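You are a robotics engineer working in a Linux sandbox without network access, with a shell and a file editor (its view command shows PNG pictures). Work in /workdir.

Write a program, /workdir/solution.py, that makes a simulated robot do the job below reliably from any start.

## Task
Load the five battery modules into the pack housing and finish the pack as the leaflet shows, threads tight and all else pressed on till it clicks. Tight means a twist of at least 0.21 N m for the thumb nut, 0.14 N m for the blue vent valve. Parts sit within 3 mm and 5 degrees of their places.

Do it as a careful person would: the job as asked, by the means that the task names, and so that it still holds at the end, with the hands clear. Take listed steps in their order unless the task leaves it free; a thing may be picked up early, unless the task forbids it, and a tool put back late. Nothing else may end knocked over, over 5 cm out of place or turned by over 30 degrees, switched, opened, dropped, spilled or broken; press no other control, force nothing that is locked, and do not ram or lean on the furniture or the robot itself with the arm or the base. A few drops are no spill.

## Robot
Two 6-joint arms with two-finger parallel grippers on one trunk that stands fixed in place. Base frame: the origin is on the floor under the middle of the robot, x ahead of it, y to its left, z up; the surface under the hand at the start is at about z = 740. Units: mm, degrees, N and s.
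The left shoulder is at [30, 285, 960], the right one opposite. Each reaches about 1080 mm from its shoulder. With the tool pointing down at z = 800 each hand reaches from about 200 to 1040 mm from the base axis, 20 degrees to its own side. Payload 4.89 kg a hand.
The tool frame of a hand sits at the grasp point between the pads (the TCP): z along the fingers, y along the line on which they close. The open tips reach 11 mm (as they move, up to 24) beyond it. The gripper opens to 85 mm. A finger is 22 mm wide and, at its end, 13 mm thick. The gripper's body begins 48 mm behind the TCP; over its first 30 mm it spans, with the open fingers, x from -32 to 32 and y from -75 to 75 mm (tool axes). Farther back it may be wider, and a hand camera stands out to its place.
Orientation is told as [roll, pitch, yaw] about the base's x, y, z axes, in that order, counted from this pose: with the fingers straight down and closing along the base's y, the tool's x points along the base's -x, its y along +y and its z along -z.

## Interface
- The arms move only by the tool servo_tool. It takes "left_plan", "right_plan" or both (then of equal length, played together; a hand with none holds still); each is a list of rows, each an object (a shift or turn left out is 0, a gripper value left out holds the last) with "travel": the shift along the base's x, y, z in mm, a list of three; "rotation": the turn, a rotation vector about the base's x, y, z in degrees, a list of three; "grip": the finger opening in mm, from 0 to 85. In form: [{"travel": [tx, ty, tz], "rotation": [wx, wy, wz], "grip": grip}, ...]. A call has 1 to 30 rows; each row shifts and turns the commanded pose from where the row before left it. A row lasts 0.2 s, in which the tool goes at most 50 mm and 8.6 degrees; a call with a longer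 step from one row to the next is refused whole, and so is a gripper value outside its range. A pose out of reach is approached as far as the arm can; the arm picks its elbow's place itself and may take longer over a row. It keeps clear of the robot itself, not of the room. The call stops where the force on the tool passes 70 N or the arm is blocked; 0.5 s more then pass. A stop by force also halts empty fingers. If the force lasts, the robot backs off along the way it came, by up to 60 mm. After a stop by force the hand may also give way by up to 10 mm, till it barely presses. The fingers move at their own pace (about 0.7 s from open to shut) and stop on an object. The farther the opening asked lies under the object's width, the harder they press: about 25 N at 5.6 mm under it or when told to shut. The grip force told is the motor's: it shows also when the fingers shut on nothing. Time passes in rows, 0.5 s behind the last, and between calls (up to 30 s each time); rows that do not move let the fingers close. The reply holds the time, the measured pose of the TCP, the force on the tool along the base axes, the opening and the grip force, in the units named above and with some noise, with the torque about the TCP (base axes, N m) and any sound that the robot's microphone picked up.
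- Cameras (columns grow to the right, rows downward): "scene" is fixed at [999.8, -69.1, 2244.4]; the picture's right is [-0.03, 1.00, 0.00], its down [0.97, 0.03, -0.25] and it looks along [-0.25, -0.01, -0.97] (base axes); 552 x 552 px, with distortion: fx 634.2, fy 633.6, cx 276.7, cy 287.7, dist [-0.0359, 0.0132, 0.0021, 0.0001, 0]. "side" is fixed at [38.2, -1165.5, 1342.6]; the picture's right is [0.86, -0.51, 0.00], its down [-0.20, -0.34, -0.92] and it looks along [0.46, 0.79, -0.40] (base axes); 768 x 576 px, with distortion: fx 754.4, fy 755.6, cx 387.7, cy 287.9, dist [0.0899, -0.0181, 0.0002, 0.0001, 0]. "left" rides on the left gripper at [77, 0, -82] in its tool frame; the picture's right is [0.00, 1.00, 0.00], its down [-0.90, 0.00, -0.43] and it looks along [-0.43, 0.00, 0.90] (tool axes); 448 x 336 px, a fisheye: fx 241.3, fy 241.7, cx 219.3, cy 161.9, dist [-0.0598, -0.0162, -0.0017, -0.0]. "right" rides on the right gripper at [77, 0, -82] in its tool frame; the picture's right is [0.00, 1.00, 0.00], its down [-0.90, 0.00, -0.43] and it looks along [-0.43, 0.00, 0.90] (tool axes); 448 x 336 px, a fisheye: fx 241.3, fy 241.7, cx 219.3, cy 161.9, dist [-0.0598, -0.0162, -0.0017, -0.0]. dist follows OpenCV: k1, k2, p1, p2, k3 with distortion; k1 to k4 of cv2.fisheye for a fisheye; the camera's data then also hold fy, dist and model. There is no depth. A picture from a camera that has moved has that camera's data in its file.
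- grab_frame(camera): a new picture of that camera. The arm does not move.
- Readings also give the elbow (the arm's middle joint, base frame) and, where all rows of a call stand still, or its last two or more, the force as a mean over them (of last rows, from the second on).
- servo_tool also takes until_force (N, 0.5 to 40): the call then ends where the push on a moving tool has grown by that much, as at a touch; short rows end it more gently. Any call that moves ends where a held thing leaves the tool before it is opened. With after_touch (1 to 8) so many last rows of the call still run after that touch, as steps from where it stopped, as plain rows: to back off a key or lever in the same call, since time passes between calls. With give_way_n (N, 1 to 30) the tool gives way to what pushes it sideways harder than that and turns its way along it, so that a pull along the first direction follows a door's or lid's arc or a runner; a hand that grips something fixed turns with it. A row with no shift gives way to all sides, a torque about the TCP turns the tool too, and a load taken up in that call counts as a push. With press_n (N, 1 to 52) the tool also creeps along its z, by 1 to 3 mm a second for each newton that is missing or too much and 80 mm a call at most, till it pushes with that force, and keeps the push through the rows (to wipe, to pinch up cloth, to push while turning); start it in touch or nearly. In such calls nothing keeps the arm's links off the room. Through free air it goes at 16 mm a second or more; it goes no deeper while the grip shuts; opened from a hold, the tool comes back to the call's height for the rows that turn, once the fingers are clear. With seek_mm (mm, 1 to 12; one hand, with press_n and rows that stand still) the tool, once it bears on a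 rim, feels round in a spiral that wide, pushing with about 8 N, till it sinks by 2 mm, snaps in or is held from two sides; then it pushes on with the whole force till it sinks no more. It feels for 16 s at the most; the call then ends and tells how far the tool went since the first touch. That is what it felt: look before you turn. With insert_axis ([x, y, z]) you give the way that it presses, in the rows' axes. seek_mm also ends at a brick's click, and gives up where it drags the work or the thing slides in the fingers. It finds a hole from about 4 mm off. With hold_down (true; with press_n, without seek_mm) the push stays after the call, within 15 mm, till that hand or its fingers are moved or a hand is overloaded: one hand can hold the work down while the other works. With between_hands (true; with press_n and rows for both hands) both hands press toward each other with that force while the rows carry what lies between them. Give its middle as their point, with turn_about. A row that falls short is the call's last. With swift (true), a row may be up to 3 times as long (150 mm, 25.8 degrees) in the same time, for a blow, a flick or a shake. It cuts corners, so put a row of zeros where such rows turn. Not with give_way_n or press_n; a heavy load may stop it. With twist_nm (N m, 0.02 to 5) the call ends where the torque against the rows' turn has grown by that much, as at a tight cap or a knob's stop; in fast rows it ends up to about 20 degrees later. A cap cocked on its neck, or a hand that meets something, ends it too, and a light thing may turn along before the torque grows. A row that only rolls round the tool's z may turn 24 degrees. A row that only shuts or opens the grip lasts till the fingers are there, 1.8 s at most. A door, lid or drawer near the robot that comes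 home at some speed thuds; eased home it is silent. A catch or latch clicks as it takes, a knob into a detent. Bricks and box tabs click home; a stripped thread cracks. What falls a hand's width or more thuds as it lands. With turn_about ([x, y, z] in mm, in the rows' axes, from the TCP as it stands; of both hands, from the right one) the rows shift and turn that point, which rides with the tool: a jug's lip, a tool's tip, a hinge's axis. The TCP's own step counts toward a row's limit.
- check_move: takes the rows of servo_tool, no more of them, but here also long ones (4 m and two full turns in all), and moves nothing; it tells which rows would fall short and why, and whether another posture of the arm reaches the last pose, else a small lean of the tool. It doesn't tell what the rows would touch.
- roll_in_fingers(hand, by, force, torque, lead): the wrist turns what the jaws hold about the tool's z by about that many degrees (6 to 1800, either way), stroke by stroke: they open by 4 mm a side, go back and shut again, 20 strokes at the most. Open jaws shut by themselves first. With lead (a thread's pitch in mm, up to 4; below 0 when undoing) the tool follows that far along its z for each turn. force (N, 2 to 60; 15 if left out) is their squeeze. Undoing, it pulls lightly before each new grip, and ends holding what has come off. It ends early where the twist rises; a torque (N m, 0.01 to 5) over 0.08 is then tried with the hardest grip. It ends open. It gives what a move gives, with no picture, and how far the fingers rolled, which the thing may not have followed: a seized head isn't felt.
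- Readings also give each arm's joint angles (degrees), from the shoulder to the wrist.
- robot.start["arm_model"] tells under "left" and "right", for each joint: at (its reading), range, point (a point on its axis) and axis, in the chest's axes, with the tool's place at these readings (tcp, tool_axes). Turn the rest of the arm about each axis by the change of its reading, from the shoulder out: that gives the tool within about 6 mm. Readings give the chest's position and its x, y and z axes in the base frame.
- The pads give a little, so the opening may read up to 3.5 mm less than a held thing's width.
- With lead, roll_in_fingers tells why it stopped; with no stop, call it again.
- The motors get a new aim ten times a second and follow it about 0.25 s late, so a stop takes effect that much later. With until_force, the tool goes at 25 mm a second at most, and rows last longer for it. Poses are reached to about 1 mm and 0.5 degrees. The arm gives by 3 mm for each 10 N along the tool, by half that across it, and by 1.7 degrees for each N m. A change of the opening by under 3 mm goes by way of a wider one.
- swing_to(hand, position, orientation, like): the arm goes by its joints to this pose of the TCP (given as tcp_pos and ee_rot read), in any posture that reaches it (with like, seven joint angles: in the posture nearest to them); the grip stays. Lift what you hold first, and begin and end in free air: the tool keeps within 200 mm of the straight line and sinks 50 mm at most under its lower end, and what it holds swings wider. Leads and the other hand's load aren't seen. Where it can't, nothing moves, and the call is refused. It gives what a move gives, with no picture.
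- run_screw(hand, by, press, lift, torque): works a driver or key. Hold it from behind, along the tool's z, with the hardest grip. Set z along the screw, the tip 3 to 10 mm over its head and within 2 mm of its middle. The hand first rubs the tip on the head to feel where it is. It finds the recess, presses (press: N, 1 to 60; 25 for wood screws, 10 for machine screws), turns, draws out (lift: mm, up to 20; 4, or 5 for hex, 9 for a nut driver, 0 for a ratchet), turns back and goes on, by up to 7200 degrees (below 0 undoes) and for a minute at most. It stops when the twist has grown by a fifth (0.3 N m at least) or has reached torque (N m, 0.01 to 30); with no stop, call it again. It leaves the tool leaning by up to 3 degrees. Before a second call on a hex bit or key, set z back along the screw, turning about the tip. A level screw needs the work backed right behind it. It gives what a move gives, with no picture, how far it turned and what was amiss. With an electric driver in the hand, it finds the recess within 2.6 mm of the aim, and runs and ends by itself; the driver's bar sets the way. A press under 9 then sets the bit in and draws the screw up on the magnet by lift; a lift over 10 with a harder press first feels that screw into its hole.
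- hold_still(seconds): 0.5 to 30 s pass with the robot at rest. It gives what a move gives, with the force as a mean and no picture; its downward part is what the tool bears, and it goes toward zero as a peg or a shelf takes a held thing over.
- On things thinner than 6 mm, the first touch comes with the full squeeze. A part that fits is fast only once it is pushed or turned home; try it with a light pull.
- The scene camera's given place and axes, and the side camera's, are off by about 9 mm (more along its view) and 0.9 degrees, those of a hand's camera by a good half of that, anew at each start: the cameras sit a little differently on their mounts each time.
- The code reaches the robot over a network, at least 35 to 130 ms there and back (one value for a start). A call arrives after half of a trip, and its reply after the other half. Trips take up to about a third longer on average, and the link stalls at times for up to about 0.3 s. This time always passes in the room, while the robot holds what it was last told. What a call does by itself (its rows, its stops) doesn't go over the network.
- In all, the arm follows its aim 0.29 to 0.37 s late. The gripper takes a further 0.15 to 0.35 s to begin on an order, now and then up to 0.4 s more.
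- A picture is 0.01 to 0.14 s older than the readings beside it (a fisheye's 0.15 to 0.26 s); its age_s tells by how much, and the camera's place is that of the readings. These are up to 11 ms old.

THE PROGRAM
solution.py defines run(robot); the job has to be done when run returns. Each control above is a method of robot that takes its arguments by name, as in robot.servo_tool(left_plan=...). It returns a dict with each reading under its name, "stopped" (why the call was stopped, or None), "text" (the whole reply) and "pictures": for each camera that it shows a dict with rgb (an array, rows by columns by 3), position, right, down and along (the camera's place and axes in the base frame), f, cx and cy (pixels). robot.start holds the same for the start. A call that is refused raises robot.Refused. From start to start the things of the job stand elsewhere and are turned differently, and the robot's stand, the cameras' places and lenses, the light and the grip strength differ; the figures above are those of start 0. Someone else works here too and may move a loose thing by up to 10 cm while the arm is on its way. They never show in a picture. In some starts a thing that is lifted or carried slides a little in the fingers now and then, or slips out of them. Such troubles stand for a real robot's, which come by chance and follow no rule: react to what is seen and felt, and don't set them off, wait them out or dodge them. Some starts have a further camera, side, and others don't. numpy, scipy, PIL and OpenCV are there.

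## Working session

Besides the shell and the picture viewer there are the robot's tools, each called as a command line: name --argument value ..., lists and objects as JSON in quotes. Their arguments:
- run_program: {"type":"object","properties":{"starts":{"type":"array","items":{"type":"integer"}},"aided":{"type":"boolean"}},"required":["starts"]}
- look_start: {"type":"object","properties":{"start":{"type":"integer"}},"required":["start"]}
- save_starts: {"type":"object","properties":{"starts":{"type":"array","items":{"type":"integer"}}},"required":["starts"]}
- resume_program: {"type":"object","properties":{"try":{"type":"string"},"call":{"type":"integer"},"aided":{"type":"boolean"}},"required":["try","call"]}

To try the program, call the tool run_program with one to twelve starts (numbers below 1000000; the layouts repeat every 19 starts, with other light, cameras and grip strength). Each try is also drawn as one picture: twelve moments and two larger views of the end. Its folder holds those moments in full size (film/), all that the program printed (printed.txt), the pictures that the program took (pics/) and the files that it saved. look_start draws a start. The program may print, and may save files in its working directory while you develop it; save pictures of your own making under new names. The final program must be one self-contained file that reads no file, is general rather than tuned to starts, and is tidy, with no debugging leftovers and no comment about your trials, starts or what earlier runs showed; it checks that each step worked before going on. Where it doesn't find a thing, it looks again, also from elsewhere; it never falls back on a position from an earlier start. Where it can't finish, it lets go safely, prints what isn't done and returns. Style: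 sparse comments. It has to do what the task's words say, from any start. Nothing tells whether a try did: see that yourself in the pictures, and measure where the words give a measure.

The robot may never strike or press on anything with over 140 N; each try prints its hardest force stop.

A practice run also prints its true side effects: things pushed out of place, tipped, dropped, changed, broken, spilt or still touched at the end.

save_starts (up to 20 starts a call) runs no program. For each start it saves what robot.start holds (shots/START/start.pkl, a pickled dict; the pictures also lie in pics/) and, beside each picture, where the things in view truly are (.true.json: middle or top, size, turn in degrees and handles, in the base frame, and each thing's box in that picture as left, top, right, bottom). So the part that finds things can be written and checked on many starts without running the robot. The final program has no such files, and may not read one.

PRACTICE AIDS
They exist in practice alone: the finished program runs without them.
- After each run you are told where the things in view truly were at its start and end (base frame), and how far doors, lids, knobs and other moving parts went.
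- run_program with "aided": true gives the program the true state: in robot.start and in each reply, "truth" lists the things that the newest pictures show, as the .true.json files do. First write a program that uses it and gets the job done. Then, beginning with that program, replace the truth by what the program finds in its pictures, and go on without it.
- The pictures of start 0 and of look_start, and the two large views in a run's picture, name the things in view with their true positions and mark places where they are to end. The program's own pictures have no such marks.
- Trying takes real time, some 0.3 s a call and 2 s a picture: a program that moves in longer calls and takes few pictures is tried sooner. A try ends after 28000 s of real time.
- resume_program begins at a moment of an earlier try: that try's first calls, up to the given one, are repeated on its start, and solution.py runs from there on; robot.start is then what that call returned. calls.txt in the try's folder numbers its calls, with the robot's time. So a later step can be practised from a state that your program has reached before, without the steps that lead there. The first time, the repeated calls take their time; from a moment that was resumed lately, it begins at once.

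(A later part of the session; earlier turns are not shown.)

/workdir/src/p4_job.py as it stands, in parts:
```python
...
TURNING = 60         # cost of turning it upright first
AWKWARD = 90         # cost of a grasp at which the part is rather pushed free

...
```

```bash
cd /workdir && cat src/p4_job.py | sed -n 420,790p
```

```text
        spots = sorted(spots, key=lambda xy: norm(xy - arm.aim[:2]) + norm(xy - seat[:2, 3]))
        for spot in spots if load.kind is not BAR else ():
            for yaw in sorted(range(0, 360, 30), key=lambda yaw: abs(wrap(yaw))):
                part = Part(load.kind, frame(*spot, self.table, yaw=arm.aim[5] - heading(inv(load.pose)) + yaw))
                hand = part.pose @ inv(load.pose)
                if (arm.reaches(hand) and arm.reaches(self.aloft(hand, load))
                        and flat.query(part.points[:, :2])[0].min() > 25
                        and self.room(arm, hand, load.width + SPARE, points) > 8
                        and handy(part) and self.route(arm, hand)):
                    return hand
        return load.origin @ inv(load.pose)

    def meeting(self, giver, hold):
        """Poses of the giving and the taking hand in the air, hold being the taker's in the load's frame."""
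        load, taker = giver.held, next(arm for arm in self.arms if arm is not giver)
        lean = numbers(inv(load.kind.righted[1]))[3] / 2
        options = []
        for x, y, yaw in product((480, 560, 640), (-200, -100, 0, 100, 200), range(0, 360, 15)):
            part = frame(x, y, self.table + 190, lean, 0, yaw)
            hands = {giver: part @ inv(load.pose), taker: part @ hold}
            if all(arm.reaches(at) and self.room(arm, at, 85, self.leaflet_points) > 30
                   for arm, hand in hands.items() for at in (hand, hand @ frame(z=70))):
                apart = sum((arm.side * arm.posture(hand)[3][:3, 1]).min() for arm, hand in hands.items())
                options.append((apart - norm(part[:2, 3] - giver.aim[:2]) / 10, hands[giver], hands[taker]))
        if not options:
            raise Trouble('the hands find no place to meet')
        return taker, *max(options, key=first)[1:]


# ---------------------------------------------------------------- the work

class Assembler(Bench):

    def see_load(self, arm, guess):
        """The load's pose in the hand's frame as its camera shows it."""
        view = arm.look()
        found = fit([view], arm.held.kind, view.hand @ guess, (3, .5, 1.5, .3, 3, .3), (8, 5, 3, 2, 2), view.hand)
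        pose = inv(view.hand) @ found.pose
        points = arm.held.kind.points[view.visible(apply(found.pose, arm.held.kind.points))]
        moved = norm(view.project(apply(found.pose, points)) - view.project(apply(view.hand @ guess, points)), axis=1)
        return found._replace(pose=pose), moved.mean() if len(moved) else np.inf

    def viewpoint(self, grasp, manner):
        """Where to look at a part from: 0 as it will be gripped, 1 with the hand upright, 2 from straight above."""
        arm, part, yaw = grasp.arm, grasp.part, heading(grasp.hand)
        if part.kind is BAR:
            return arm.facing(part.pose[:3, 3], 250, 0, 0, wrap(heading(part.pose) + 90, 180))
        for turn in (0, 180, 45, -45, 90, -90) if manner else ():
            hand = frame(*part.xy, self.table + CLOSE_LOOK, yaw=yaw + turn) @ frame(77 * (manner - 1))
            if self.can_look(arm, hand):
                return hand
        return self.aloft(grasp.hand)

    def approach(self, step):
        """Brings a hand over a part and returns the grasp that its last look confirms."""
        grasp, manner = self.best_grasp(step), 0
        for _ in range(7):
            arm, planned = grasp.arm, self.viewpoint(grasp, manner)
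            self.visit(arm, planned, 85)
            found = self.refresh(arm.look())
            arm.trim()
            grasp = self.best_grasp(step)
            change = arm.unwound(self.viewpoint(grasp, manner)) - arm.unwound(planned)
            if grasp.arm is arm and norm(change[:2]) < 25 and norm(change[3:]) < 20:
                if grasp.part in found:
                    return grasp
                grasp.part.trust *= .85
                grasp, manner = self.best_grasp(step), (manner + 2) % 3
        raise Trouble(f"the {step.kind.name} wasn't seen from close by")

    def examine(self, step):
        """Returns a grasp on a part that may have tipped, once it has been seen from all sides."""
        part = seen = None
        wanted = sum(other.kind is step.kind for other in self.todo)
        for _ in range(12):
            trusts = [part.trust for part in self.loose if part.kind.upright is step.kind]
            if STRAY not in trusts and len(trusts) < wanted:
                if lodged := self.search_lodged(step.kind):
                    return self.best_grasp(step, lodged)._replace(direct=False)
                wanted = 0
            self.search(step.kind)
            strays = [part for part in self.loose if part.kind is step.kind and part.trust == STRAY]
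            grasp = None if strays else self.best_grasp(step)
            if grasp and grasp.part is seen and norm(seen.xy - part.xy) < 15 + seen.kind.length / 8:
                return grasp
            part = grasp.part if grasp else strays[0]
            seen = self.inspect(part)
        raise Trouble(f"the {step.kind.name} wasn't made out")

    def pick(self, step):
        """Takes up a part; returns the arm and whether the work can go on in this hold."""
        _, arm, part, hand, room, direct = self.examine(step) if step.kind in self.upset else self.approach(step)
        kind, goal, self.tried = part.kind, arm.unwound(hand), np.r_[self.tried, [hand]]
        part.doubt()
        self.visit(arm, frame(z=55) @ hand)
        arm.grip(kind.width + SPARE)
        if room < 5 or tilt(hand) > 1:
            arm.line_up(goal + 45 * way_up(hand))
        if arm.go(goal, pace=5, rest=1, until_force=5):
            arm.sync()
            arm.go(arm.aim + 30 * way_up(hand))
            raise Trouble(f'the fingers met something over the {kind.name}')
        arm.grip(kind.width - 12)
        arm.rest(2)
        load = arm.held = Load(kind, centred(kind, inv(arm.pose) @ part.pose), part.pose, kind.width)
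        load.seen, moved = self.see_load(arm, load.pose)
        log('GRIP', kind.name, kind.roll, direct, numbers(load.pose), 'seen', numbers(inv(load.pose) @ load.seen.pose), load.seen.quality, moved)
        if not arm.grips(kind.width) or direct and (moved > 6 or load.seen.quality < (.1 if kind.roll else .3)):
            arm.held = None
            arm.grip(max(arm.opening, kind.width) + SPARE)
            raise Trouble(f"the {kind.name} wasn't where it had been seen")
        self.loose = [other for other in self.loose if other is not part]
        return arm, direct

    def check_load(self, arm):
        """Looks at the load, against another background if need be."""
        load = arm.held
        for rise, least in ((0, .5), (35, .4), (35, .25)):
            arm.go_level(arm.aim[2] + rise)
            seen, moved = self.see_load(arm, load.seen.pose)
            log('LOAD', load.kind.name, numbers(inv(load.seen.pose) @ seen.pose), seen.quality, load.seen.quality, moved)
            if not arm.grips(load.width):
                raise Trouble(f'the {load.kind.name} slipped out')
            if moved < 2.5 and seen.quality > least * load.seen.quality:
                return
        raise Trouble(f'the {load.kind.name} slid in the fingers')

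    def let_go(self, arm, spare=6):
        arm.go_level(arm.measured[2])
        arm.grip(arm.opening + spare)
        arm.held = None

    def set_down(self, arm):
        """Sets the load down by feel, elsewhere if it meets something on the way."""
        load, force = arm.held, 6 if arm.held.kind.upright in (MODULE, BAR) else 4
        for tries_left in (2, 1, 0):
            hand = self.free_spot(arm)
            self.visit(arm, hand)
            goal = arm.unwound(hand)
            if not arm.go(goal + 14 * UP, pace=5, rest=1, until_force=force):
                arm.go(goal - 8 * UP, pace=2.5, until_force=force)
                break
            if tries_left:
                self.spots = self.spots[norm(self.spots - (hand @ load.pose)[:2, 3], axis=1) > 70]
        self.let_go(arm, SPARE + 4)
        self.loose.append(Part(load.kind, hand @ load.pose, .6))

    def turn_over(self, arm):
        """Makes a tipped load ready to be set down one turn nearer to upright; returns the arm that has it then."""
        load = arm.held
        kind, change = load.kind.righted
        if not kind.long:
            arm.held = Load(kind, load.pose @ change, load.origin @ change, load.width)
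            return arm
        hold = end_hold(kind, -np.sign(inv(load.pose)[0, 3]))
        taker, giving, taking = self.meeting(arm, change @ hold)
        self.visit(arm, giving)
        self.travel(taker, taking @ frame(z=70), kind.width + 22)
        taking = arm.pose @ load.pose @ change @ hold
        for distance in (60, 50):
            taker.go(taker.unwound(taking @ frame(z=distance)), rest=2)
            taker.trim()
        met = taker.go(taker.unwound(taking), pace=5, rest=1, until_force=6)
        if not met:
            taker.grip(kind.width - 12)
        leaver = arm if not met and taker.grips(kind.width) else taker
        if leaver is arm:
            arm.held, taker.held = None, Load(kind, inv(hold), load.origin, kind.width)
        leaver.grip(kind.width + 22)
        leaver.sync()
        leaver.go(leaver.unwound(leaver.pose @ frame(z=70)), pace=15)
        self.park(leaver)
        if leaver is taker:
            raise Trouble(f"the {kind.name} didn't pass from hand to hand")
        return taker

    def enter(self, arm, step, goal):
        """Feels the part into its seat. Where it catches, the sideways force tells the way; else it tries about."""
        over, along = goal + (step.entry - step.z) * UP, frame(*goal)[:2, 0]
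        free, offset, depth = arm.line_up(over + 3 * UP), np.zeros(6), 5.5 if step.kind is MODULE else 3.5
        for blind in (0, -1.2, 1.2, -2.2, 2.2, 0, -3.2, 3.2, 0, 0):
            arm.go(over + offset - depth * UP, pace=1.5, rest=4)
            change = arm.wrench - free
            log('PROBE', step.kind.name, offset[:2], arm.measured - over, change)
            if change[2] < step.drag and norm(change[3:5]) < .06 * step.drag and self.lower(arm, step, goal):
                return
            sideways = norm(change[:2])
            offset[:2] = offset[:2] + .7 * change[:2] / sideways if sideways > 1.5 else blind * along
            arm.go_level(over[2] + 3)
            arm.go(over + offset + 2.5 * UP, rest=1)
        raise Trouble(f"the {step.kind.name} doesn't go into its seat")

    def lower(self, arm, step, goal):
        """Tells whether the part goes in far enough to be let go."""
        level = goal[2] + step.release
        for _ in range(3):
            arm.go_level(level - (.5 if step.release else 2.5), pace=2.5, rest=2, until_force=2 * step.drag + 3)
            log('LOWER', step.kind.name, arm.measured[2] - level)
            if arm.measured[2] < level + 2.5:
                return True
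        return not step.release and arm.measured[2] < level + 6

    def press(self, arm, step, height=0):
        """Presses on the part's top with the shut fingers; returns how far it stands over its place."""
        top = np.r_[apply(self.seat(step), [0, 0, step.kind.top + tip_reach(0)]), 0, 0, arm.aim[5]]
        arm.go_level(top[2] + 22, pace=15)
        arm.grip(0)
        arm.go(top + (10 + height) * UP, pace=10)
        for force in (step.press,) if step.twist else (step.press, 1.8 * step.press):
            arm.go(top - (3 + force / 2.2) * UP, pace=2.5, rest=2, until_force=force)
            height = arm.measured[2] - top[2]
            log('PRESS', step.kind.name, height, arm.wrench[2])
            if height < 1.3 and (arm.clicked or step.kind in (MODULE, BAR)):
                break
        arm.go_level(top[2] + 22, pace=15)
        return height

    def straddle(self, arm, step, height):
        """Lowers the open fingers round a threaded part that stands so far over its place."""
        goal = apply(self.seat(step), [0, 0, height + step.kind.tips + tip_reach(step.kind.width)])
        arm.grip(step.kind.width + 8)
        if arm.go(np.r_[goal, 0, 0, arm.aim[5]], pace=5, until_force=6):
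            raise Trouble(f'the fingers met something by the {step.kind.name}')

    def wind_back(self, arm, step):
        arm.grip(step.kind.width + 8)
        arm.go(np.r_[self.seat(step)[:2, 3], arm.aim[2], 0, 0, arm.aim[5]])
        arm.twirl(WIND - arm.turn, rest=1)
        arm.grip(step.kind.width - 12)
        if not arm.grips(step.kind.width):
            raise Trouble(f'the {step.kind.name} left its thread')

    def run_down(self, arm, step):
        """Turns a part down its thread till it is about to bear; returns how far it stands over its place."""
        height = step.release
        for _ in range(3):
            self.straddle(arm, step, height)
            angle = (height - PLAY) / THREAD_PITCH * 360
            while angle > 10:
                self.wind_back(arm, step)
                stroke = min(angle, 2 * WIND)
                angle = 0 if arm.twirl(-stroke, THREAD_PITCH * stroke / 360, twist_nm=.12) else angle - stroke
            self.let_go(arm)
            height = self.press(arm, step, height)
            if height < PLAY + .8 or height > step.release + 2:
                break
        return height

    def tighten(self, step):
        """Turns on in small steps till the twist at the wrist is well over what is asked, or the pads slip there."""
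        above = self.seat(step) @ frame(z=60)
        arm = min(self.arms, key=lambda arm: (not arm.reaches(self.aloft(above)),
                                              norm(arm.aim[:2] - above[:2, 3])))
        if norm(arm.aim[:2] - above[:2, 3]) > 10:
            self.visit(arm, above)
        self.straddle(arm, step, 0)
        self.wind_back(arm, step)
        twists = []
        for _ in range(140):
            if arm.turn < 20 - WIND:
                self.wind_back(arm, step)
            if not twists or len(twists) > 1 and max(twists[-2:]) < .05 and max(twists) < .9 * step.twist:
                twists = []
                if not arm.twirl(-WIND - arm.turn, twist_nm=.09):
                    continue
            arm.twirl(-3.5)
            twists.append(arm.wrench[5])
            firm = len(twists) > 1 and min(twists[-2:]) > 1.33 * step.twist or twists[-1] > 2 * step.twist
            slipping = len(twists) > 14 and max(twists[-12:]) < max(twists[:-12]) + .02
            if firm or slipping and sorted(twists)[-2] > 1.1 * step.twist:
                break
        else:
            raise Trouble(f"the {step.kind.name} doesn't get tight")
        log('TIGHT', step.kind.name, np.array(twists))
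        arm.sync()
        self.let_go(arm)
        if abs(self.press(arm, step)) > 1.8:
            raise Trouble(f"the {step.kind.name} is tight before its seat")

    def fetch(self, step):
        """Takes a part upright and in a hold that suits its seat; returns the arm and its pose at the seat."""
        for _ in range(8):
            arm, direct = self.pick(step)
            if direct and arm.held.kind.roll:
                arm = self.turn_over(arm)
            elif direct and (hand := self.placing(arm, step, arm.held)) is not None:
                return arm, hand
            self.set_down(arm)
        raise Trouble(f"the {step.kind.name} can't be brought to its seat")

    def install(self, step):
        arm, hand = self.fetch(step)
        goal = arm.unwound(hand)
        self.visit(arm, hand)
        self.check_load(arm)
        arm.clicked = False
        self.enter(arm, step, goal)
        load, held_at = arm.held, arm.measured
        self.let_go(arm)
        height = self.run_down(arm, step) if step.twist else self.press(arm, step)
        # A part that is on its thread can't be taken off again; tightening draws it home.
        most = max(1.8, step.twist and step.release - 2)
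        if height > most:
            arm.grip(step.kind.width + SPARE)
            arm.go(held_at + 22 * UP)
            arm.go(held_at, pace=4, until_force=5)
            arm.grip(step.kind.width - 12)
            arm.held = load
        if not -1.8 < height <= most:
            raise Trouble(f"the {step.kind.name} doesn't sit in its place")
        if step.kind is BAR:
            self.housing = frame(z=height) @ self.housing

    def recover(self):
        """Empties the hands safely."""
        for arm in self.arms:
            if arm.held:
                arm.rest(2)
                if arm.grips(arm.held.width):
                    self.set_down(arm)
                else:
                    log('DROP', arm.held.kind.name, numbers(arm.pose @ arm.held.pose))
                    arm.held, self.blanks = None, []
                    self.travel(arm, arm.pose, 85)
            elif arm.opening > 3 and arm.read('grasp_force') > 5:
                self.let_go(arm)

    def insist(self, action, step):
        for attempt in range(12):
            try:
                if attempt:
                    self.recover()
                    for view in self.views_from(OVERVIEWS):
                        self.refresh(view)
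                return action(step)
            except Trouble as trouble:
                print(f'Trying again: {trouble}.')
                log('TROUBLE', trouble)
                self.upset.add(step.kind)
        raise Trouble(f'the {step.kind.name} failed too often')

    def work(self):
        self.get_bearings()
        for kind, steps in groupby(JOB, lambda step: step.kind):
            steps = list(steps)
            for step in steps:
                self.insist(self.install, step)
                self.fixed.append(Part(kind, self.seat(step)))
                self.todo.remove(step)
            if kind is BAR:
                self.fixed.append(self.stand)
            # One nut tightened alone would lever the bar's other end up, so all are run down first.
            if steps[0].twist:
                for step in steps[::-1] + steps[1:]:
                    self.insist(self.tighten, step)
                self.slack.remove(kind)


def run(robot):
    assembler = Assembler(robot)
    for action in (assembler.work, assembler.recover, assembler.clear_hands):
        try:
            action()
        except (Trouble, robot.Refused) as trouble:
            print(f'Giving up: {trouble}.')
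    left = [f'fit {count} x {name}' for name, count in Counter(step.kind.name for step in assembler.todo).items()]
    left += [f'tighten each {kind.name}' for kind in assembler.slack]
    print('Not done: ' + ', '.join(left) + '.' if left else 'The pack is done.')
```

```bash
cd /workdir && sed -i 's/^AWKWARD = 90 /AWKWARD = 100/' src/p4_job.py && grep -n "^AWKWARD" src/p4_job.py && ./build.sh && cp -r src src_v035
```

```text
14:AWKWARD = 100        # cost of a grasp at which the part is rather pushed free
1721 solution.py
```

run_program --starts '[100,108,109,110,111,112,113,114,115,116,117,118]'

```text
start 100: the program ran to its end; ended at 1505 s after 916 calls; force stops 0; side effects: none; picture: runs/035_start100/film.png
truly, at the start (base frame, mm): small battery module middle [524.0, 403.0, 766.0], turned -4.0 degrees; small battery module middle [628.0, 391.0, 766.0], turned -4.0 degrees; small battery module middle [718.0, 394.0, 766.0], turned -162.0 degrees; small battery module middle [543.0, -273.0, 766.0], turned 6.0 degrees; small battery module middle [620.0, -268.0, 766.0], turned 1.0 degrees; black clamp bar middle [765.0, 54.0, 757.0], turned -91.0 degrees; thumb nut middle [818.0, 323.0, 749.0], turned -150.0 degrees; thumb nut middle [828.0, 251.0, 749.0], turned 39.0 degrees; orange busbar link middle [852.0, -372.0, 750.0], turned -17.0 degrees; orange busbar link middle [759.0, -385.0, 750.0], turned -114.0 degrees; orange busbar link middle [820.0, -269.0, 750.0], turned -63.0 degrees; orange busbar link middle [844.0, 11.0, 750.0], turned -65.0 degrees; red pole cover middle [823.0, 123.0, 751.0], turned -91.0 degrees; black pole cover middle [745.0, -260.0, 751.0], turned 124.0 degrees; yellow coolant cap middle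 [487.0, 246.0, 751.0], turned 11.0 degrees; yellow coolant cap middle [767.0, 494.0, 751.0], turned -163.0 degrees
truly, at the end (base frame, mm): small battery module middle [585.0, 214.0, 788.0], turned -90.0 degrees; small battery module middle [585.0, -75.0, 788.0], turned -90.0 degrees; small battery module middle [585.0, -3.0, 788.0], turned 90.0 degrees; small battery module middle [586.0, 70.0, 788.0], turned -90.0 degrees; small battery module middle [585.0, 142.0, 788.0], turned 90.0 degrees; black clamp bar middle [584.0, 71.0, 807.0], turned -90.0 degrees; thumb nut middle [585.0, 268.0, 821.0], turned 114.0 degrees; thumb nut middle [585.0, -128.0, 821.0], turned 40.0 degrees; orange busbar link middle [630.0, 34.0, 813.0], turned -90.0 degrees; orange busbar link middle [630.0, 178.0, 813.0], turned -90.0 degrees; orange busbar link middle [540.0, 106.0, 813.0], turned -90.0 degrees; orange busbar link middle [540.0, -38.0, 813.0], turned -90.0 degrees; red pole cover middle [540.0, 214.0, 814.0], turned -91.0 degrees; black pole cover middle [630.0, -74.0, 814.0], turned 124.0 degrees; yellow coolant cap middle [684.0, -55.0, 795.0], turned 11.0 degrees; yellow coolant cap middle [684.0, -112.0, 794.0], turned -163.0 degrees
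Trying again: the module slid in the fingers.
The pack is done.
real 2047 cpu 95

start 108: the program ran to its end; ended at 1558 s after 927 calls; force stops 0; side effects: none; picture: runs/035_start108/film.png
truly, at the start (base frame, mm): small battery module middle [562.0, 322.0, 766.0], turned -169.0 degrees; small battery module middle [677.0, 330.0, 766.0], turned 167.0 degrees; small battery module middle [794.0, 293.0, 766.0], turned -5.0 degrees; small battery module middle [585.0, -341.0, 766.0], turned 19.0 degrees; small battery module middle [715.0, -420.0, 766.0], turned 113.0 degrees; black clamp bar middle [807.0, -36.0, 757.0], turned -91.0 degrees; thumb nut middle [880.0, 100.0, 749.0], turned -171.0 degrees; thumb nut middle [867.0, 47.0, 749.0], turned -124.0 degrees; orange busbar link middle [586.0, -480.0, 750.0], turned 36.0 degrees; orange busbar link middle [738.0, -538.0, 750.0], turned 141.0 degrees; orange busbar link middle [847.0, -512.0, 750.0], turned 55.0 degrees; orange busbar link middle [899.0, -176.0, 750.0], turned 107.0 degrees; red pole cover middle [990.0, 195.0, 751.0], turned 129.0 degrees; black pole cover middle [755.0, -336.0, 751.0], turned -76.0 degrees; yellow coolant cap middle [919.0, -86.0, 751.0], turned 163.0 degrees; yellow coolant cap middle [1010.0, 277.0, 751.0], turned 17.0 degrees
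truly, at the end (base frame, mm): small battery module middle [635.0, -30.0, 788.0], turned -90.0 degrees; small battery module middle [634.0, 42.0, 788.0], turned 90.0 degrees; small battery module middle [635.0, 114.0, 788.0], turned -90.0 degrees; small battery module middle [634.0, -174.0, 788.0], turned -90.0 degrees; small battery module middle [635.0, -102.0, 788.0], turned 90.0 degrees; black clamp bar middle [635.0, -29.0, 807.0], turned -90.0 degrees; thumb nut middle [635.0, 168.0, 821.0], turned 104.0 degrees; thumb nut middle [635.0, -228.0, 821.0], turned -159.0 degrees; orange busbar link middle [590.0, -138.0, 813.0], turned 90.0 degrees; orange busbar link middle [680.0, 78.0, 813.0], turned 90.0 degrees; orange busbar link middle [590.0, 6.0, 813.0], turned 90.0 degrees; orange busbar link middle [680.0, -66.0, 813.0], turned 90.0 degrees; red pole cover middle [590.0, 114.0, 814.0], turned 99.0 degrees; black pole cover middle [680.0, -174.0, 814.0], turned -74.0 degrees; yellow coolant cap middle [734.0, -212.0, 795.0], turned 163.0 degrees; yellow coolant cap middle [734.0, -155.0, 794.0], turned 17.0 degrees
The pack is done.
real 2101 cpu 79

start 109: the program ran to its end; ended at 1561 s after 975 calls; force stops 0; side effects: none; picture: runs/035_start109/film.png
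truly, at the start (base frame, mm): small battery module middle [656.0, 343.0, 766.0], turned -177.0 degrees; small battery module middle [500.0, 347.0, 766.0], turned -21.0 degrees; small battery module middle [672.0, 230.0, 766.0], turned 85.0 degrees; small battery module middle [488.0, -406.0, 766.0], turned 19.0 degrees; small battery module middle [627.0, -348.0, 766.0], turned -2.0 degrees; black clamp bar middle [710.0, -39.0, 757.0], turned -88.0 degrees; thumb nut middle [771.0, -6.0, 749.0], turned 3.0 degrees; thumb nut middle [778.0, -117.0, 749.0], turned -55.0 degrees; orange busbar link middle [715.0, -479.0, 750.0], turned 127.0 degrees; orange busbar link middle [730.0, -323.0, 750.0], turned -68.0 degrees; orange busbar link middle [807.0, -445.0, 750.0], turned 101.0 degrees; orange busbar link middle [844.0, -308.0, 750.0], turned -83.0 degrees; red pole cover middle [755.0, 370.0, 751.0], turned -121.0 degrees; black pole cover middle [814.0, -174.0, 751.0], turned 48.0 degrees; yellow coolant cap middle [832.0, -10.0, 751.0], turned -103.0 degrees; yellow coolant cap middle [572.0, 222.0, 751.0], turned -86.0 degrees
truly, at the end (base frame, mm): small battery module middle [535.0, 42.0, 788.0], turned 90.0 degrees; small battery module middle [535.0, -174.0, 788.0], turned -90.0 degrees; small battery module middle [535.0, 114.0, 788.0], turned -90.0 degrees; small battery module middle [534.0, -103.0, 788.0], turned 90.0 degrees; small battery module middle [535.0, -30.0, 788.0], turned -90.0 degrees; black clamp bar middle [534.0, -30.0, 807.0], turned -90.0 degrees; thumb nut middle [535.0, -228.0, 821.0], turned 11.0 degrees; thumb nut middle [535.0, 168.0, 821.0], turned -144.0 degrees; orange busbar link middle [490.0, -138.0, 813.0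], turned 90.0 degrees; orange busbar link middle [580.0, -66.0, 813.0], turned -90.0 degrees; orange busbar link middle [580.0, 78.0, 813.0], turned 90.0 degrees; orange busbar link middle [490.0, 6.0, 813.0], turned -90.0 degrees; red pole cover middle [490.0, 114.0, 814.0], turned 59.0 degrees; black pole cover middle [580.0, -174.0, 814.0], turned 48.0 degrees; yellow coolant cap middle [634.0, -212.0, 795.0], turned -109.0 degrees; yellow coolant cap middle [634.0, -155.0, 794.0], turned -100.0 degrees
Trying again: the red pole cover slid in the fingers.
Trying again: the coolant cap wasn't where it had been seen.
The pack is done.
real 2176 cpu 119

start 110: the program ran to its end; ended at 2204 s after 1246 calls; force stops 0; side effects: none; picture: runs/035_start110/film.png
truly, at the start (base frame, mm): small battery module middle [574.0, 349.0, 766.0], turned 11.0 degrees; small battery module middle [663.0, 307.0, 766.0], turned 3.0 degrees; small battery module middle [761.0, 338.0, 766.0], turned 9.0 degrees; small battery module middle [683.0, -521.0, 766.0], turned -14.0 degrees; small battery module middle [649.0, -327.0, 766.0], turned -93.0 degrees; black clamp bar middle [810.0, -30.0, 757.0], turned -90.0 degrees; thumb nut middle [940.0, -39.0, 749.0], turned -106.0 degrees; thumb nut middle [977.0, -261.0, 749.0], turned 176.0 degrees; orange busbar link middle [744.0, -374.0, 750.0], turned -85.0 degrees; orange busbar link middle [929.0, -321.0, 750.0], turned 169.0 degrees; orange busbar link middle [816.0, -273.0, 750.0], turned 179.0 degrees; orange busbar link middle [978.0, -419.0, 750.0], turned -31.0 degrees; red pole cover middle [911.0, -165.0, 751.0], turned -124.0 degrees; black pole cover middle [881.0, -119.0, 751.0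], turned 1.0 degrees; yellow coolant cap middle [996.0, 321.0, 751.0], turned 101.0 degrees; yellow coolant cap middle [767.0, 238.0, 751.0], turned -80.0 degrees
truly, at the end (base frame, mm): small battery module middle [635.0, 114.0, 788.0], turned -90.0 degrees; small battery module middle [635.0, 42.0, 788.0], turned 90.0 degrees; small battery module middle [635.0, -30.0, 788.0], turned -90.0 degrees; small battery module middle [635.0, -102.0, 788.0], turned 90.0 degrees; small battery module middle [635.0, -174.0, 788.0], turned -90.0 degrees; black clamp bar middle [634.0, -30.0, 807.0], turned -90.0 degrees; thumb nut middle [635.0, 168.0, 821.0], turned 170.0 degrees; thumb nut middle [635.0, -228.0, 821.0], turned 167.0 degrees; orange busbar link middle [680.0, -66.0, 813.0], turned -90.0 degrees; orange busbar link middle [590.0, 6.0, 813.0], turned 90.0 degrees; orange busbar link middle [590.0, -138.0, 813.0], turned 90.0 degrees; orange busbar link middle [680.0, 78.0, 813.0], turned -90.0 degrees; red pole cover middle [590.0, 114.0, 814.0], turned -66.0 degrees; black pole cover middle [680.0, -174.0, 814.0], turned 3.0 degrees; yellow coolant cap middle [734.0, -155.0, 794.0], turned 105.0 degrees; yellow coolant cap middle [734.0, -212.0, 795.0], turned 144.0 degrees
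Trying again: stopped in row 12 (left hand): the held thing left the tool; the commanded pose is now the measured one.
Trying again: stopped in row 5 (left hand): the held thing left the tool; the commanded pose is now the measured one.
Trying again: the module slid in the fingers.
Trying again: the controller slid in the fingers.
The pack is done.
real 3025 cpu 258

start 111: the program ran to its end; ended at 1437 s after 875 calls; force stops 0; side effects: none; picture: runs/035_start111/film.png
truly, at the start (base frame, mm): small battery module middle [430.0, 389.0, 766.0], turned 161.0 degrees; small battery module middle [550.0, 404.0, 766.0], turned -12.0 degrees; small battery module middle [803.0, 373.0, 766.0], turned 3.0 degrees; small battery module middle [413.0, -258.0, 766.0], turned -2.0 degrees; small battery module middle [510.0, -238.0, 766.0], turned -4.0 degrees; black clamp bar middle [675.0, 58.0, 757.0], turned -84.0 degrees; thumb nut middle [655.0, 320.0, 749.0], turned -177.0 degrees; thumb nut middle [767.0, 59.0, 749.0], turned 9.0 degrees; orange busbar link middle [585.0, -268.0, 750.0], turned -86.0 degrees; orange busbar link middle [478.0, -393.0, 750.0], turned 9.0 degrees; orange busbar link middle [634.0, -457.0, 750.0], turned 116.0 degrees; orange busbar link middle [694.0, -257.0, 750.0], turned 51.0 degrees; red pole cover middle [720.0, 328.0, 751.0], turned -80.0 degrees; black pole cover middle [570.0, -191.0, 751.0], turned 178.0 degrees; yellow coolant cap middle [542.0, 304.0, 751.0], turned -154.0 degrees; yellow coolant cap middle [629.0, 388.0, 751.0], turned -127.0 degrees
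truly, at the end (base frame, mm): small battery module middle [485.0, 70.0, 788.0], turned -90.0 degrees; small battery module middle [485.0, -74.0, 788.0], turned -90.0 degrees; small battery module middle [484.0, 142.0, 788.0], turned 90.0 degrees; small battery module middle [486.0, -3.0, 788.0], turned 90.0 degrees; small battery module middle [485.0, 215.0, 788.0], turned -90.0 degrees; black clamp bar middle [484.0, 69.0, 807.0], turned -90.0 degrees; thumb nut middle [485.0, 268.0, 821.0], turned 90.0 degrees; thumb nut middle [485.0, -128.0, 821.0], turned 6.0 degrees; orange busbar link middle [530.0, 34.0, 813.0], turned -90.0 degrees; orange busbar link middle [440.0, -38.0, 813.0], turned 90.0 degrees; orange busbar link middle [530.0, 178.0, 813.0], turned 90.0 degrees; orange busbar link middle [440.0, 106.0, 813.0], turned 90.0 degrees; red pole cover middle [440.0, 214.0, 814.0], turned -79.0 degrees; black pole cover middle [530.0, -74.0, 814.0], turned -138.0 degrees; yellow coolant cap middle [584.0, -55.0, 794.0], turned 144.0 degrees; yellow coolant cap middle [584.0, -112.0, 795.0], turned -128.0 degrees
The pack is done.
real 1992 cpu 88

start 112: the program ran to its end; ended at 1706 s after 987 calls; force stops 0; side effects: none; picture: runs/035_start112/film.png
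truly, at the start (base frame, mm): small battery module middle [518.0, 428.0, 766.0], turned -11.0 degrees; small battery module middle [621.0, 537.0, 766.0], turned 168.0 degrees; small battery module middle [724.0, 398.0, 766.0], turned -81.0 degrees; small battery module middle [523.0, -197.0, 766.0], turned -17.0 degrees; small battery module middle [614.0, -190.0, 766.0], turned 3.0 degrees; black clamp bar middle [760.0, 120.0, 757.0], turned -90.0 degrees; thumb nut middle [965.0, 371.0, 749.0], turned -64.0 degrees; thumb nut middle [839.0, 201.0, 749.0], turned -139.0 degrees; orange busbar link middle [691.0, -186.0, 750.0], turned -89.0 degrees; orange busbar link middle [615.0, -354.0, 750.0], turned 5.0 degrees; orange busbar link middle [822.0, -191.0, 750.0], turned -23.0 degrees; orange busbar link middle [835.0, -88.0, 750.0], turned -77.0 degrees; red pole cover middle [890.0, 368.0, 751.0], turned -65.0 degrees; black pole cover middle [862.0, 48.0, 751.0], turned -19.0 degrees; yellow coolant cap middle [820.0, 142.0, 751.0], turned -131.0 degrees; yellow coolant cap middle [813.0, 272.0, 751.0], turned -75.0 degrees
truly, at the end (base frame, mm): small battery module middle [585.0, -25.0, 788.0], turned -90.0 degrees; small battery module middle [585.0, 120.0, 788.0], turned -90.0 degrees; small battery module middle [585.0, 264.0, 788.0], turned -90.0 degrees; small battery module middle [585.0, 47.0, 788.0], turned 90.0 degrees; small battery module middle [585.0, 192.0, 788.0], turned 90.0 degrees; black clamp bar middle [585.0, 120.0, 807.0], turned -90.0 degrees; thumb nut middle [585.0, 318.0, 821.0], turned -148.0 degrees; thumb nut middle [585.0, -78.0, 821.0], turned -157.0 degrees; orange busbar link middle [630.0, 228.0, 813.0], turned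 -90.0 degrees; orange busbar link middle [540.0, 12.0, 813.0], turned 90.0 degrees; orange busbar link middle [630.0, 84.0, 813.0], turned -90.0 degrees; orange busbar link middle [540.0, 156.0, 813.0], turned -90.0 degrees; red pole cover middle [540.0, 264.0, 814.0], turned -66.0 degrees; black pole cover middle [630.0, -24.0, 814.0], turned -19.0 degrees; yellow coolant cap middle [684.0, -62.0, 794.0], turned -132.0 degrees; yellow coolant cap middle [684.0, -5.0, 794.0], turned -72.0 degrees
Trying again: stopped in row 5 (left hand): the held thing left the tool; the commanded pose is now the measured one.
Trying again: stopped in row 4 (left hand): the held thing left the tool; the commanded pose is now the measured one.
The pack is done.
real 2369 cpu 141

start 113: the program ran to its end; ended at 1420 s after 849 calls; force stops 0; side effects: none; picture: runs/035_start113/film.png
truly, at the start (base frame, mm): small battery module middle [509.0, 399.0, 766.0], turned 13.0 degrees; small battery module middle [621.0, 540.0, 766.0], turned 177.0 degrees; small battery module middle [715.0, 419.0, 766.0], turned 7.0 degrees; small battery module middle [571.0, -242.0, 766.0], turned 167.0 degrees; small battery module middle [576.0, -430.0, 766.0], turned -91.0 degrees; black clamp bar middle [779.0, 60.0, 757.0], turned -89.0 degrees; thumb nut middle [855.0, 152.0, 749.0], turned 37.0 degrees; thumb nut middle [921.0, -268.0, 749.0], turned 171.0 degrees; orange busbar link middle [838.0, -433.0, 750.0], turned -140.0 degrees; orange busbar link middle [754.0, -204.0, 750.0], turned -161.0 degrees; orange busbar link middle [659.0, -227.0, 750.0], turned 74.0 degrees; orange busbar link middle [873.0, -173.0, 750.0], turned 85.0 degrees; red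 pole cover middle [837.0, 257.0, 751.0], turned 18.0 degrees; black pole cover middle [868.0, 92.0, 751.0], turned 30.0 degrees; yellow coolant cap middle [850.0, -60.0, 751.0], turned 163.0 degrees; yellow coolant cap middle [595.0, 348.0, 751.0], turned -86.0 degrees
truly, at the end (base frame, mm): small battery module middle [585.0, 214.0, 788.0], turned -90.0 degrees; small battery module middle [585.0, 70.0, 788.0], turned -90.0 degrees; small battery module middle [585.0, 142.0, 788.0], turned 90.0 degrees; small battery module middle [585.0, -2.0, 788.0], turned 90.0 degrees; small battery module middle [585.0, -74.0, 788.0], turned -90.0 degrees; black clamp bar middle [584.0, 69.0, 807.0], turned -90.0 degrees; thumb nut middle [585.0, -128.0, 821.0], turned 18.0 degrees; thumb nut middle [585.0, 268.0, 821.0], turned 72.0 degrees; orange busbar link middle [540.0, 106.0, 813.0], turned -90.0 degrees; orange busbar link middle [630.0, 34.0, 813.0], turned -90.0 degrees; orange busbar link middle [540.0, -38.0, 813.0], turned 90.0 degrees; orange busbar link middle [630.0, 178.0, 813.0], turned 90.0 degrees; red pole cover middle [540.0, 214.0, 814.0], turned 18.0 degrees; black pole cover middle [630.0, -74.0, 814.0], turned 31.0 degrees; yellow coolant cap middle [684.0, -55.0, 795.0], turned 164.0 degrees; yellow coolant cap middle [684.0, -112.0, 794.0], turned -100.0 degrees
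The pack is done.
real 1958 cpu 76

start 114: the program ran to its end; ended at 2214 s after 1306 calls; force stops 0; side effects: none; picture: runs/035_start114/film.png
truly, at the start (base frame, mm): small battery module middle [608.0, 323.0, 766.0], turned 19.0 degrees; small battery module middle [941.0, 261.0, 766.0], turned 90.0 degrees; small battery module middle [714.0, 360.0, 766.0], turned -163.0 degrees; small battery module middle [529.0, -403.0, 766.0], turned 3.0 degrees; small battery module middle [681.0, -380.0, 766.0], turned -175.0 degrees; black clamp bar middle [757.0, -3.0, 757.0], turned -89.0 degrees; thumb nut middle [837.0, 191.0, 749.0], turned 87.0 degrees; thumb nut middle [864.0, -280.0, 749.0], turned 38.0 degrees; orange busbar link middle [595.0, -512.0, 750.0], turned 4.0 degrees; orange busbar link middle [774.0, -323.0, 750.0], turned 90.0 degrees; orange busbar link middle [942.0, -354.0, 750.0], turned 105.0 degrees; orange busbar link middle [883.0, -381.0, 750.0], turned 101.0 degrees; red pole cover middle [797.0, 241.0, 751.0], turned 113.0 degrees; black pole cover middle [608.0, -286.0, 751.0], turned -19.0 degrees; yellow coolant cap middle [702.0, 257.0, 751.0], turned 168.0 degrees; yellow coolant cap middle [813.0, 50.0, 751.0], turned 19.0 degrees
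truly, at the end (base frame, mm): small battery module middle [585.0, -174.0, 788.0], turned -90.0 degrees; small battery module middle [585.0, 114.0, 788.0], turned -90.0 degrees; small battery module middle [585.0, 42.0, 788.0], turned 90.0 degrees; small battery module middle [585.0, -102.0, 788.0], turned 90.0 degrees; small battery module middle [585.0, -30.0, 788.0], turned -90.0 degrees; black clamp bar middle [584.0, -30.0, 807.0], turned -90.0 degrees; thumb nut middle [585.0, -228.0, 821.0], turned 75.0 degrees; thumb nut middle [585.0, 168.0, 821.0], turned 113.0 degrees; orange busbar link middle [630.0, 78.0, 813.0], turned 90.0 degrees; orange busbar link middle [540.0, -138.0, 813.0], turned 90.0 degrees; orange busbar link middle [540.0, 6.0, 813.0], turned 90.0 degrees; orange busbar link middle [630.0, -66.0, 813.0], turned 90.0 degrees; red pole cover middle [540.0, 114.0, 814.0], turned 112.0 degrees; black pole cover middle [630.0, -174.0, 814.0], turned -94.0 degrees; yellow coolant cap middle [684.0, -155.0, 795.0], turned 54.0 degrees; yellow coolant cap middle [684.0, -212.0, 794.0], turned 49.0 degrees
Trying again: the module slid in the fingers.
Trying again: stopped in row 5 (right hand): the held thing left the tool; the commanded pose is now the measured one.
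Trying again: the coolant cap wasn't where it had been seen.
Trying again: the service plug slid in the fingers.
Trying again: stopped in row 1 (left hand): the held thing left the tool; the commanded pose is now the measured one.
The pack is done.
real 3192 cpu 226

start 115: the program ran to its end; ended at 1388 s after 845 calls; force stops 0; side effects: none; picture: runs/035_start115/film.png
truly, at the start (base frame, mm): small battery module middle [526.0, 408.0, 766.0], turned -8.0 degrees; small battery module middle [724.0, 404.0, 766.0], turned 8.0 degrees; small battery module middle [629.0, 379.0, 766.0], turned -3.0 degrees; small battery module middle [482.0, -289.0, 766.0], turned -20.0 degrees; small battery module middle [597.0, -278.0, 766.0], turned 8.0 degrees; black clamp bar middle [714.0, 80.0, 757.0], turned -88.0 degrees; thumb nut middle [776.0, 199.0, 749.0], turned 65.0 degrees; thumb nut middle [773.0, 144.0, 749.0], turned -174.0 degrees; orange busbar link middle [712.0, -202.0, 750.0], turned -175.0 degrees; orange busbar link middle [722.0, -290.0, 750.0], turned -114.0 degrees; orange busbar link middle [898.0, -252.0, 750.0], turned -3.0 degrees; orange busbar link middle [866.0, -170.0, 750.0], turned -10.0 degrees; red pole cover middle [777.0, 87.0, 751.0], turned -148.0 degrees; black pole cover middle [787.0, -36.0, 751.0], turned -112.0 degrees; yellow coolant cap middle [892.0, 346.0, 751.0], turned -78.0 degrees; yellow coolant cap middle [825.0, 400.0, 751.0], turned 177.0 degrees
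truly, at the end (base frame, mm): small battery module middle [534.0, 70.0, 788.0], turned -90.0 degrees; small battery module middle [534.0, 214.0, 788.0], turned -90.0 degrees; small battery module middle [535.0, 142.0, 788.0], turned 90.0 degrees; small battery module middle [535.0, -74.0, 788.0], turned -90.0 degrees; small battery module middle [535.0, -2.0, 788.0], turned 90.0 degrees; black clamp bar middle [534.0, 70.0, 807.0], turned -90.0 degrees; thumb nut middle [535.0, 268.0, 821.0], turned -13.0 degrees; thumb nut middle [535.0, -128.0, 821.0], turned 166.0 degrees; orange busbar link middle [490.0, -38.0, 813.0], turned -90.0 degrees; orange busbar link middle [580.0, 34.0, 813.0], turned -90.0 degrees; orange busbar link middle [490.0, 106.0, 813.0], turned -90.0 degrees; orange busbar link middle [580.0, 178.0, 813.0], turned -90.0 degrees; red pole cover middle [490.0, 214.0, 814.0], turned -88.0 degrees; black pole cover middle [580.0, -74.0, 814.0], turned -111.0 degrees; yellow coolant cap middle [634.0, -55.0, 794.0], turned -78.0 degrees; yellow coolant cap middle [634.0, -112.0, 794.0], turned 178.0 degrees
The pack is done.
real 2043 cpu 78

start 116: the program ran to its end; ended at 1542 s after 927 calls; force stops 0; side effects: none; picture: runs/035_start116/film.png
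truly, at the start (base frame, mm): small battery module middle [479.0, 313.0, 766.0], turned -17.0 degrees; small battery module middle [614.0, 317.0, 766.0], turned -150.0 degrees; small battery module middle [723.0, 376.0, 766.0], turned -9.0 degrees; small battery module middle [503.0, -344.0, 766.0], turned -176.0 degrees; small battery module middle [598.0, -364.0, 766.0], turned 4.0 degrees; black clamp bar middle [710.0, -30.0, 757.0], turned -90.0 degrees; thumb nut middle [825.0, 37.0, 749.0], turned -119.0 degrees; thumb nut middle [900.0, 185.0, 749.0], turned 77.0 degrees; orange busbar link middle [722.0, -307.0, 750.0], turned -161.0 degrees; orange busbar link middle [444.0, -425.0, 750.0], turned -87.0 degrees; orange busbar link middle [723.0, -448.0, 750.0], turned 106.0 degrees; orange busbar link middle [783.0, -194.0, 750.0], turned 114.0 degrees; red pole cover middle [828.0, -101.0, 751.0], turned -35.0 degrees; black pole cover middle [766.0, 38.0, 751.0], turned 27.0 degrees; yellow coolant cap middle [848.0, 142.0, 751.0], turned -20.0 degrees; yellow coolant cap middle [836.0, 231.0, 751.0], turned 103.0 degrees
truly, at the end (base frame, mm): small battery module middle [535.0, -174.0, 788.0], turned -90.0 degrees; small battery module middle [535.0, 42.0, 788.0], turned 90.0 degrees; small battery module middle [535.0, 114.0, 788.0], turned -90.0 degrees; small battery module middle [535.0, -102.0, 788.0], turned 90.0 degrees; small battery module middle [535.0, -30.0, 788.0], turned -90.0 degrees; black clamp bar middle [534.0, -29.0, 807.0], turned -90.0 degrees; thumb nut middle [535.0, -228.0, 821.0], turned -141.0 degrees; thumb nut middle [535.0, 168.0, 821.0], turned -2.0 degrees; orange busbar link middle [580.0, 78.0, 813.0],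 turned -90.0 degrees; orange busbar link middle [490.0, -138.0, 813.0], turned -90.0 degrees; orange busbar link middle [490.0, 6.0, 813.0], turned 90.0 degrees; orange busbar link middle [580.0, -66.0, 813.0], turned 90.0 degrees; red pole cover middle [490.0, 114.0, 814.0], turned -33.0 degrees; black pole cover middle [580.0, -174.0, 814.0], turned 57.0 degrees; yellow coolant cap middle [634.0, -155.0, 795.0], turned -20.0 degrees; yellow coolant cap middle [634.0, -212.0, 794.0], turned 104.0 degrees
Trying again: the link wasn't where it had been seen.
The pack is done.
real 2139 cpu 118

start 117: the program ran to its end; ended at 1370 s after 855 calls; force stops 0; side effects: none; picture: runs/035_start117/film.png
truly, at the start (base frame, mm): small battery module middle [511.0, 564.0, 766.0], turned -4.0 degrees; small battery module middle [642.0, 438.0, 766.0], turned -13.0 degrees; small battery module middle [808.0, 428.0, 766.0], turned 85.0 degrees; small battery module middle [499.0, -188.0, 766.0], turned -172.0 degrees; small battery module middle [587.0, -331.0, 766.0], turned -180.0 degrees; black clamp bar middle [760.0, 120.0, 757.0], turned -90.0 degrees; thumb nut middle [826.0, 138.0, 749.0], turned 39.0 degrees; thumb nut middle [873.0, -48.0, 749.0], turned 79.0 degrees; orange busbar link middle [785.0, -400.0, 750.0], turned -17.0 degrees; orange busbar link middle [626.0, -161.0, 750.0], turned 125.0 degrees; orange busbar link middle [870.0, -202.0, 750.0], turned -176.0 degrees; orange busbar link middle [812.0, 16.0, 750.0], turned -90.0 degrees; red pole cover middle [851.0, 368.0, 751.0], turned 178.0 degrees; black pole cover middle [841.0, -118.0, 751.0], turned 118.0 degrees; yellow coolant cap middle [882.0, 155.0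, 751.0], turned 112.0 degrees; yellow coolant cap middle [701.0, 578.0, 751.0], turned -176.0 degrees
truly, at the end (base frame, mm): small battery module middle [585.0, 192.0, 788.0], turned 90.0 degrees; small battery module middle [585.0, -24.0, 788.0], turned -90.0 degrees; small battery module middle [585.0, 48.0, 788.0], turned 90.0 degrees; small battery module middle [585.0, 264.0, 788.0], turned -90.0 degrees; small battery module middle [585.0, 121.0, 788.0], turned -90.0 degrees; black clamp bar middle [585.0, 120.0, 807.0], turned -90.0 degrees; thumb nut middle [585.0, 318.0, 821.0], turned -39.0 degrees; thumb nut middle [585.0, -78.0, 821.0], turned 55.0 degrees; orange busbar link middle [630.0, 84.0, 813.0], turned -90.0 degrees; orange busbar link middle [540.0, 12.0, 813.0], turned 90.0 degrees; orange busbar link middle [540.0, 156.0, 813.0], turned -90.0 degrees; orange busbar link middle [630.0, 228.0, 813.0], turned -90.0 degrees; red pole cover middle [540.0, 264.0, 814.0], turned 178.0 degrees; black pole cover middle [630.0, -24.0, 814.0], turned 118.0 degrees; yellow coolant cap middle [684.0, -5.0, 794.0], turned 112.0 degrees; yellow coolant cap middle [684.0, -62.0, 794.0], turned -178.0 degrees
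The pack is done.
real 1924 cpu 85

start 118: the program ran to its end; ended at 1369 s after 867 calls; force stops 0; side effects: none; picture: runs/035_start118/film.png
truly, at the start (base frame, mm): small battery module middle [523.0, 350.0, 766.0], turned 168.0 degrees; small battery module middle [624.0, 396.0, 766.0], turned -17.0 degrees; small battery module middle [743.0, 361.0, 766.0], turned 90.0 degrees; small battery module middle [569.0, -296.0, 766.0], turned 41.0 degrees; small battery module middle [635.0, -480.0, 766.0], turned 120.0 degrees; black clamp bar middle [758.0, 23.0, 757.0], turned -89.0 degrees; thumb nut middle [841.0, 226.0, 749.0], turned -148.0 degrees; thumb nut middle [872.0, 79.0, 749.0], turned 61.0 degrees; orange busbar link middle [828.0, -410.0, 750.0], turned -175.0 degrees; orange busbar link middle [694.0, -338.0, 750.0], turned 138.0 degrees; orange busbar link middle [808.0, -276.0, 750.0], turned 163.0 degrees; orange busbar link middle [839.0, -179.0, 750.0], turned -7.0 degrees; red pole cover middle [940.0, 211.0, 751.0], turned 142.0 degrees; black pole cover middle [855.0, -331.0, 751.0], turned 86.0 degrees; yellow coolant cap middle [756.0, 299.0, 751.0], turned -138.0 degrees; yellow coolant cap middle [856.0, 140.0, 751.0], turned 112.0 degrees
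truly, at the end (base frame, mm): small battery module middle [585.0, 20.0, 788.0], turned -90.0 degrees; small battery module middle [585.0, 92.0, 788.0], turned 90.0 degrees; small battery module middle [585.0, 164.0, 788.0], turned -90.0 degrees; small battery module middle [585.0, -123.0, 788.0], turned -90.0 degrees; small battery module middle [585.0, -52.0, 788.0], turned 90.0 degrees; black clamp bar middle [584.0, 19.0, 807.0], turned -90.0 degrees; thumb nut middle [585.0, 218.0, 821.0], turned 119.0 degrees; thumb nut middle [585.0, -178.0, 821.0], turned 49.0 degrees; orange busbar link middle [630.0, 128.0, 813.0], turned -90.0 degrees; orange busbar link middle [540.0, -88.0, 813.0], turned 90.0 degrees; orange busbar link middle [630.0, -16.0, 813.0], turned 90.0 degrees; orange busbar link middle [540.0, 56.0, 813.0], turned -90.0 degrees; red pole cover middle [540.0, 164.0, 814.0], turned 98.0 degrees; black pole cover middle [630.0, -124.0, 814.0], turned 86.0 degrees; yellow coolant cap middle [684.0, -162.0, 794.0], turned -139.0 degrees; yellow coolant cap middle [684.0, -105.0, 794.0], turned 113.0 degrees
The pack is done.
real 1978 cpu 75
```

```bash
cd /workdir; for d in runs/035_start*; do echo "== $d: snaps $(grep -c snap $d/log.txt 2>/dev/null) thud $(grep -c thud $d/log.txt) crack $(grep -ci crack $d/log.txt)"; grep -E "^.{0,12}(TROUBLE|DROP)" $d/log.txt | cut -c1-170; done; ls runs/035_start100; ls runs/035_start100/film
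```

```text
== runs/035_start100: snaps 10 thud 0 crack 0
TROUBLE the module slid in the fingers
== runs/035_start108: snaps 10 thud 0 crack 0
== runs/035_start109: snaps 10 thud 0 crack 0
TROUBLE the red pole cover slid in the fingers
TROUBLE the coolant cap wasn't where it had been seen
== runs/035_start110: snaps 10 thud 0 crack 0
TROUBLE stopped in row 12 (left hand): the held thing left the tool; the commanded pose is now the measured one
DROP module [635.4, -30.59, 840.02, 0.0, 0.3, -179.6]
TROUBLE stopped in row 5 (left hand): the held thing left the tool; the commanded pose is now the measured one
DROP module [890.91, 99.54, 839.81, 0.1, 0.0, -99.2]
TROUBLE the module slid in the fingers
TROUBLE the controller slid in the fingers
== runs/035_start111: snaps 10 thud 0 crack 0
== runs/035_start112: snaps 10 thud 0 crack 0
TROUBLE stopped in row 5 (left hand): the held thing left the tool; the commanded pose is now the measured one
DROP module [725.08, 397.17, 841.05, 0.0, -0.1, -171.0]
TROUBLE stopped in row 4 (left hand): the held thing left the tool; the commanded pose is now the measured one
DROP thumb nut [770.09, 342.19, 841.55, 0.1, 0.0, -44.9]
== runs/035_start113: snaps 10 thud 0 crack 0
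== runs/035_start114: snaps 10 thud 0 crack 0
TROUBLE the module slid in the fingers
TROUBLE stopped in row 5 (right hand): the held thing left the tool; the commanded pose is now the measured one
DROP thumb nut [864.28, -279.76, 841.26, -0.1, 0.0, 0.1]
TROUBLE the coolant cap wasn't where it had been seen
TROUBLE the service plug slid in the fingers
TROUBLE stopped in row 1 (left hand): the held thing left the tool; the commanded pose is now the measured one
DROP service plug [684.3, 4.55, 841.46, 0.0, 0.1, 90.2]
== runs/035_start115: snaps 10 thud 0 crack 0
== runs/035_start116: snaps 10 thud 0 crack 0
TROUBLE the link wasn't where it had been seen
== runs/035_start117: snaps 10 thud 0 crack 0
== runs/035_start118: snaps 10 thud 0 crack 0
calls.txt
film
film.png
log.txt
pics
printed.txt
solution.py
v000.pkl
v001.pkl
v002.pkl
v003.pkl
v004.pkl
v005.pkl
v006.pkl
v007.pkl
v008.pkl
v009.pkl
v010.pkl
v011.pkl
v012.pkl
v013.pkl
v014.pkl
v015.pkl
v016.pkl
v017.pkl
v018.pkl
v019.pkl
v020.pkl
v021.pkl
v022.pkl
v023.pkl
v024.pkl
v025.pkl
v026.pkl
v027.pkl
v028.pkl
v029.pkl
v030.pkl
v031.pkl
v032.pkl
v033.pkl
v034.pkl
v035.pkl
v036.pkl
v037.pkl
v038.pkl
v039.pkl
v040.pkl
v041.pkl
v042.pkl
v043.pkl
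v044.pkl
v045.pkl
v046.pkl
v047.pkl
v048.pkl
v049.pkl
v050.pkl
v051.pkl
v052.pkl
v053.pkl
v054.pkl
v055.pkl
v056.pkl
v057.pkl
v058.pkl
v059.pkl
v060.pkl
v061.pkl
v062.pkl
v063.pkl
v064.pkl
v065.pkl
v066.pkl
v067.pkl
v068.pkl
v069.pkl
v070.pkl
v071.pkl
v072.pkl
v073.pkl
v074.pkl
v075.pkl
v076.pkl
v077.pkl
v078.pkl
v079.pkl
v080.pkl
v081.pkl
v082.pkl
v083.pkl
v084.pkl
v085.pkl
v086.pkl
v087.pkl
v088.pkl
v089.pkl
v090.pkl
v091.pkl
v092.pkl
v093.pkl
v094.pkl
v095.pkl
v096.pkl
v097.pkl
v098.pkl
v099.pkl
00_0s.png
01_44s.png
02_109s.png
03_168s.png
04_237s.png
05_367s.png
06_514s.png
07_791s.png
08_926s.png
09_1085s.png
10_1337s.png
11_1505s.png
```

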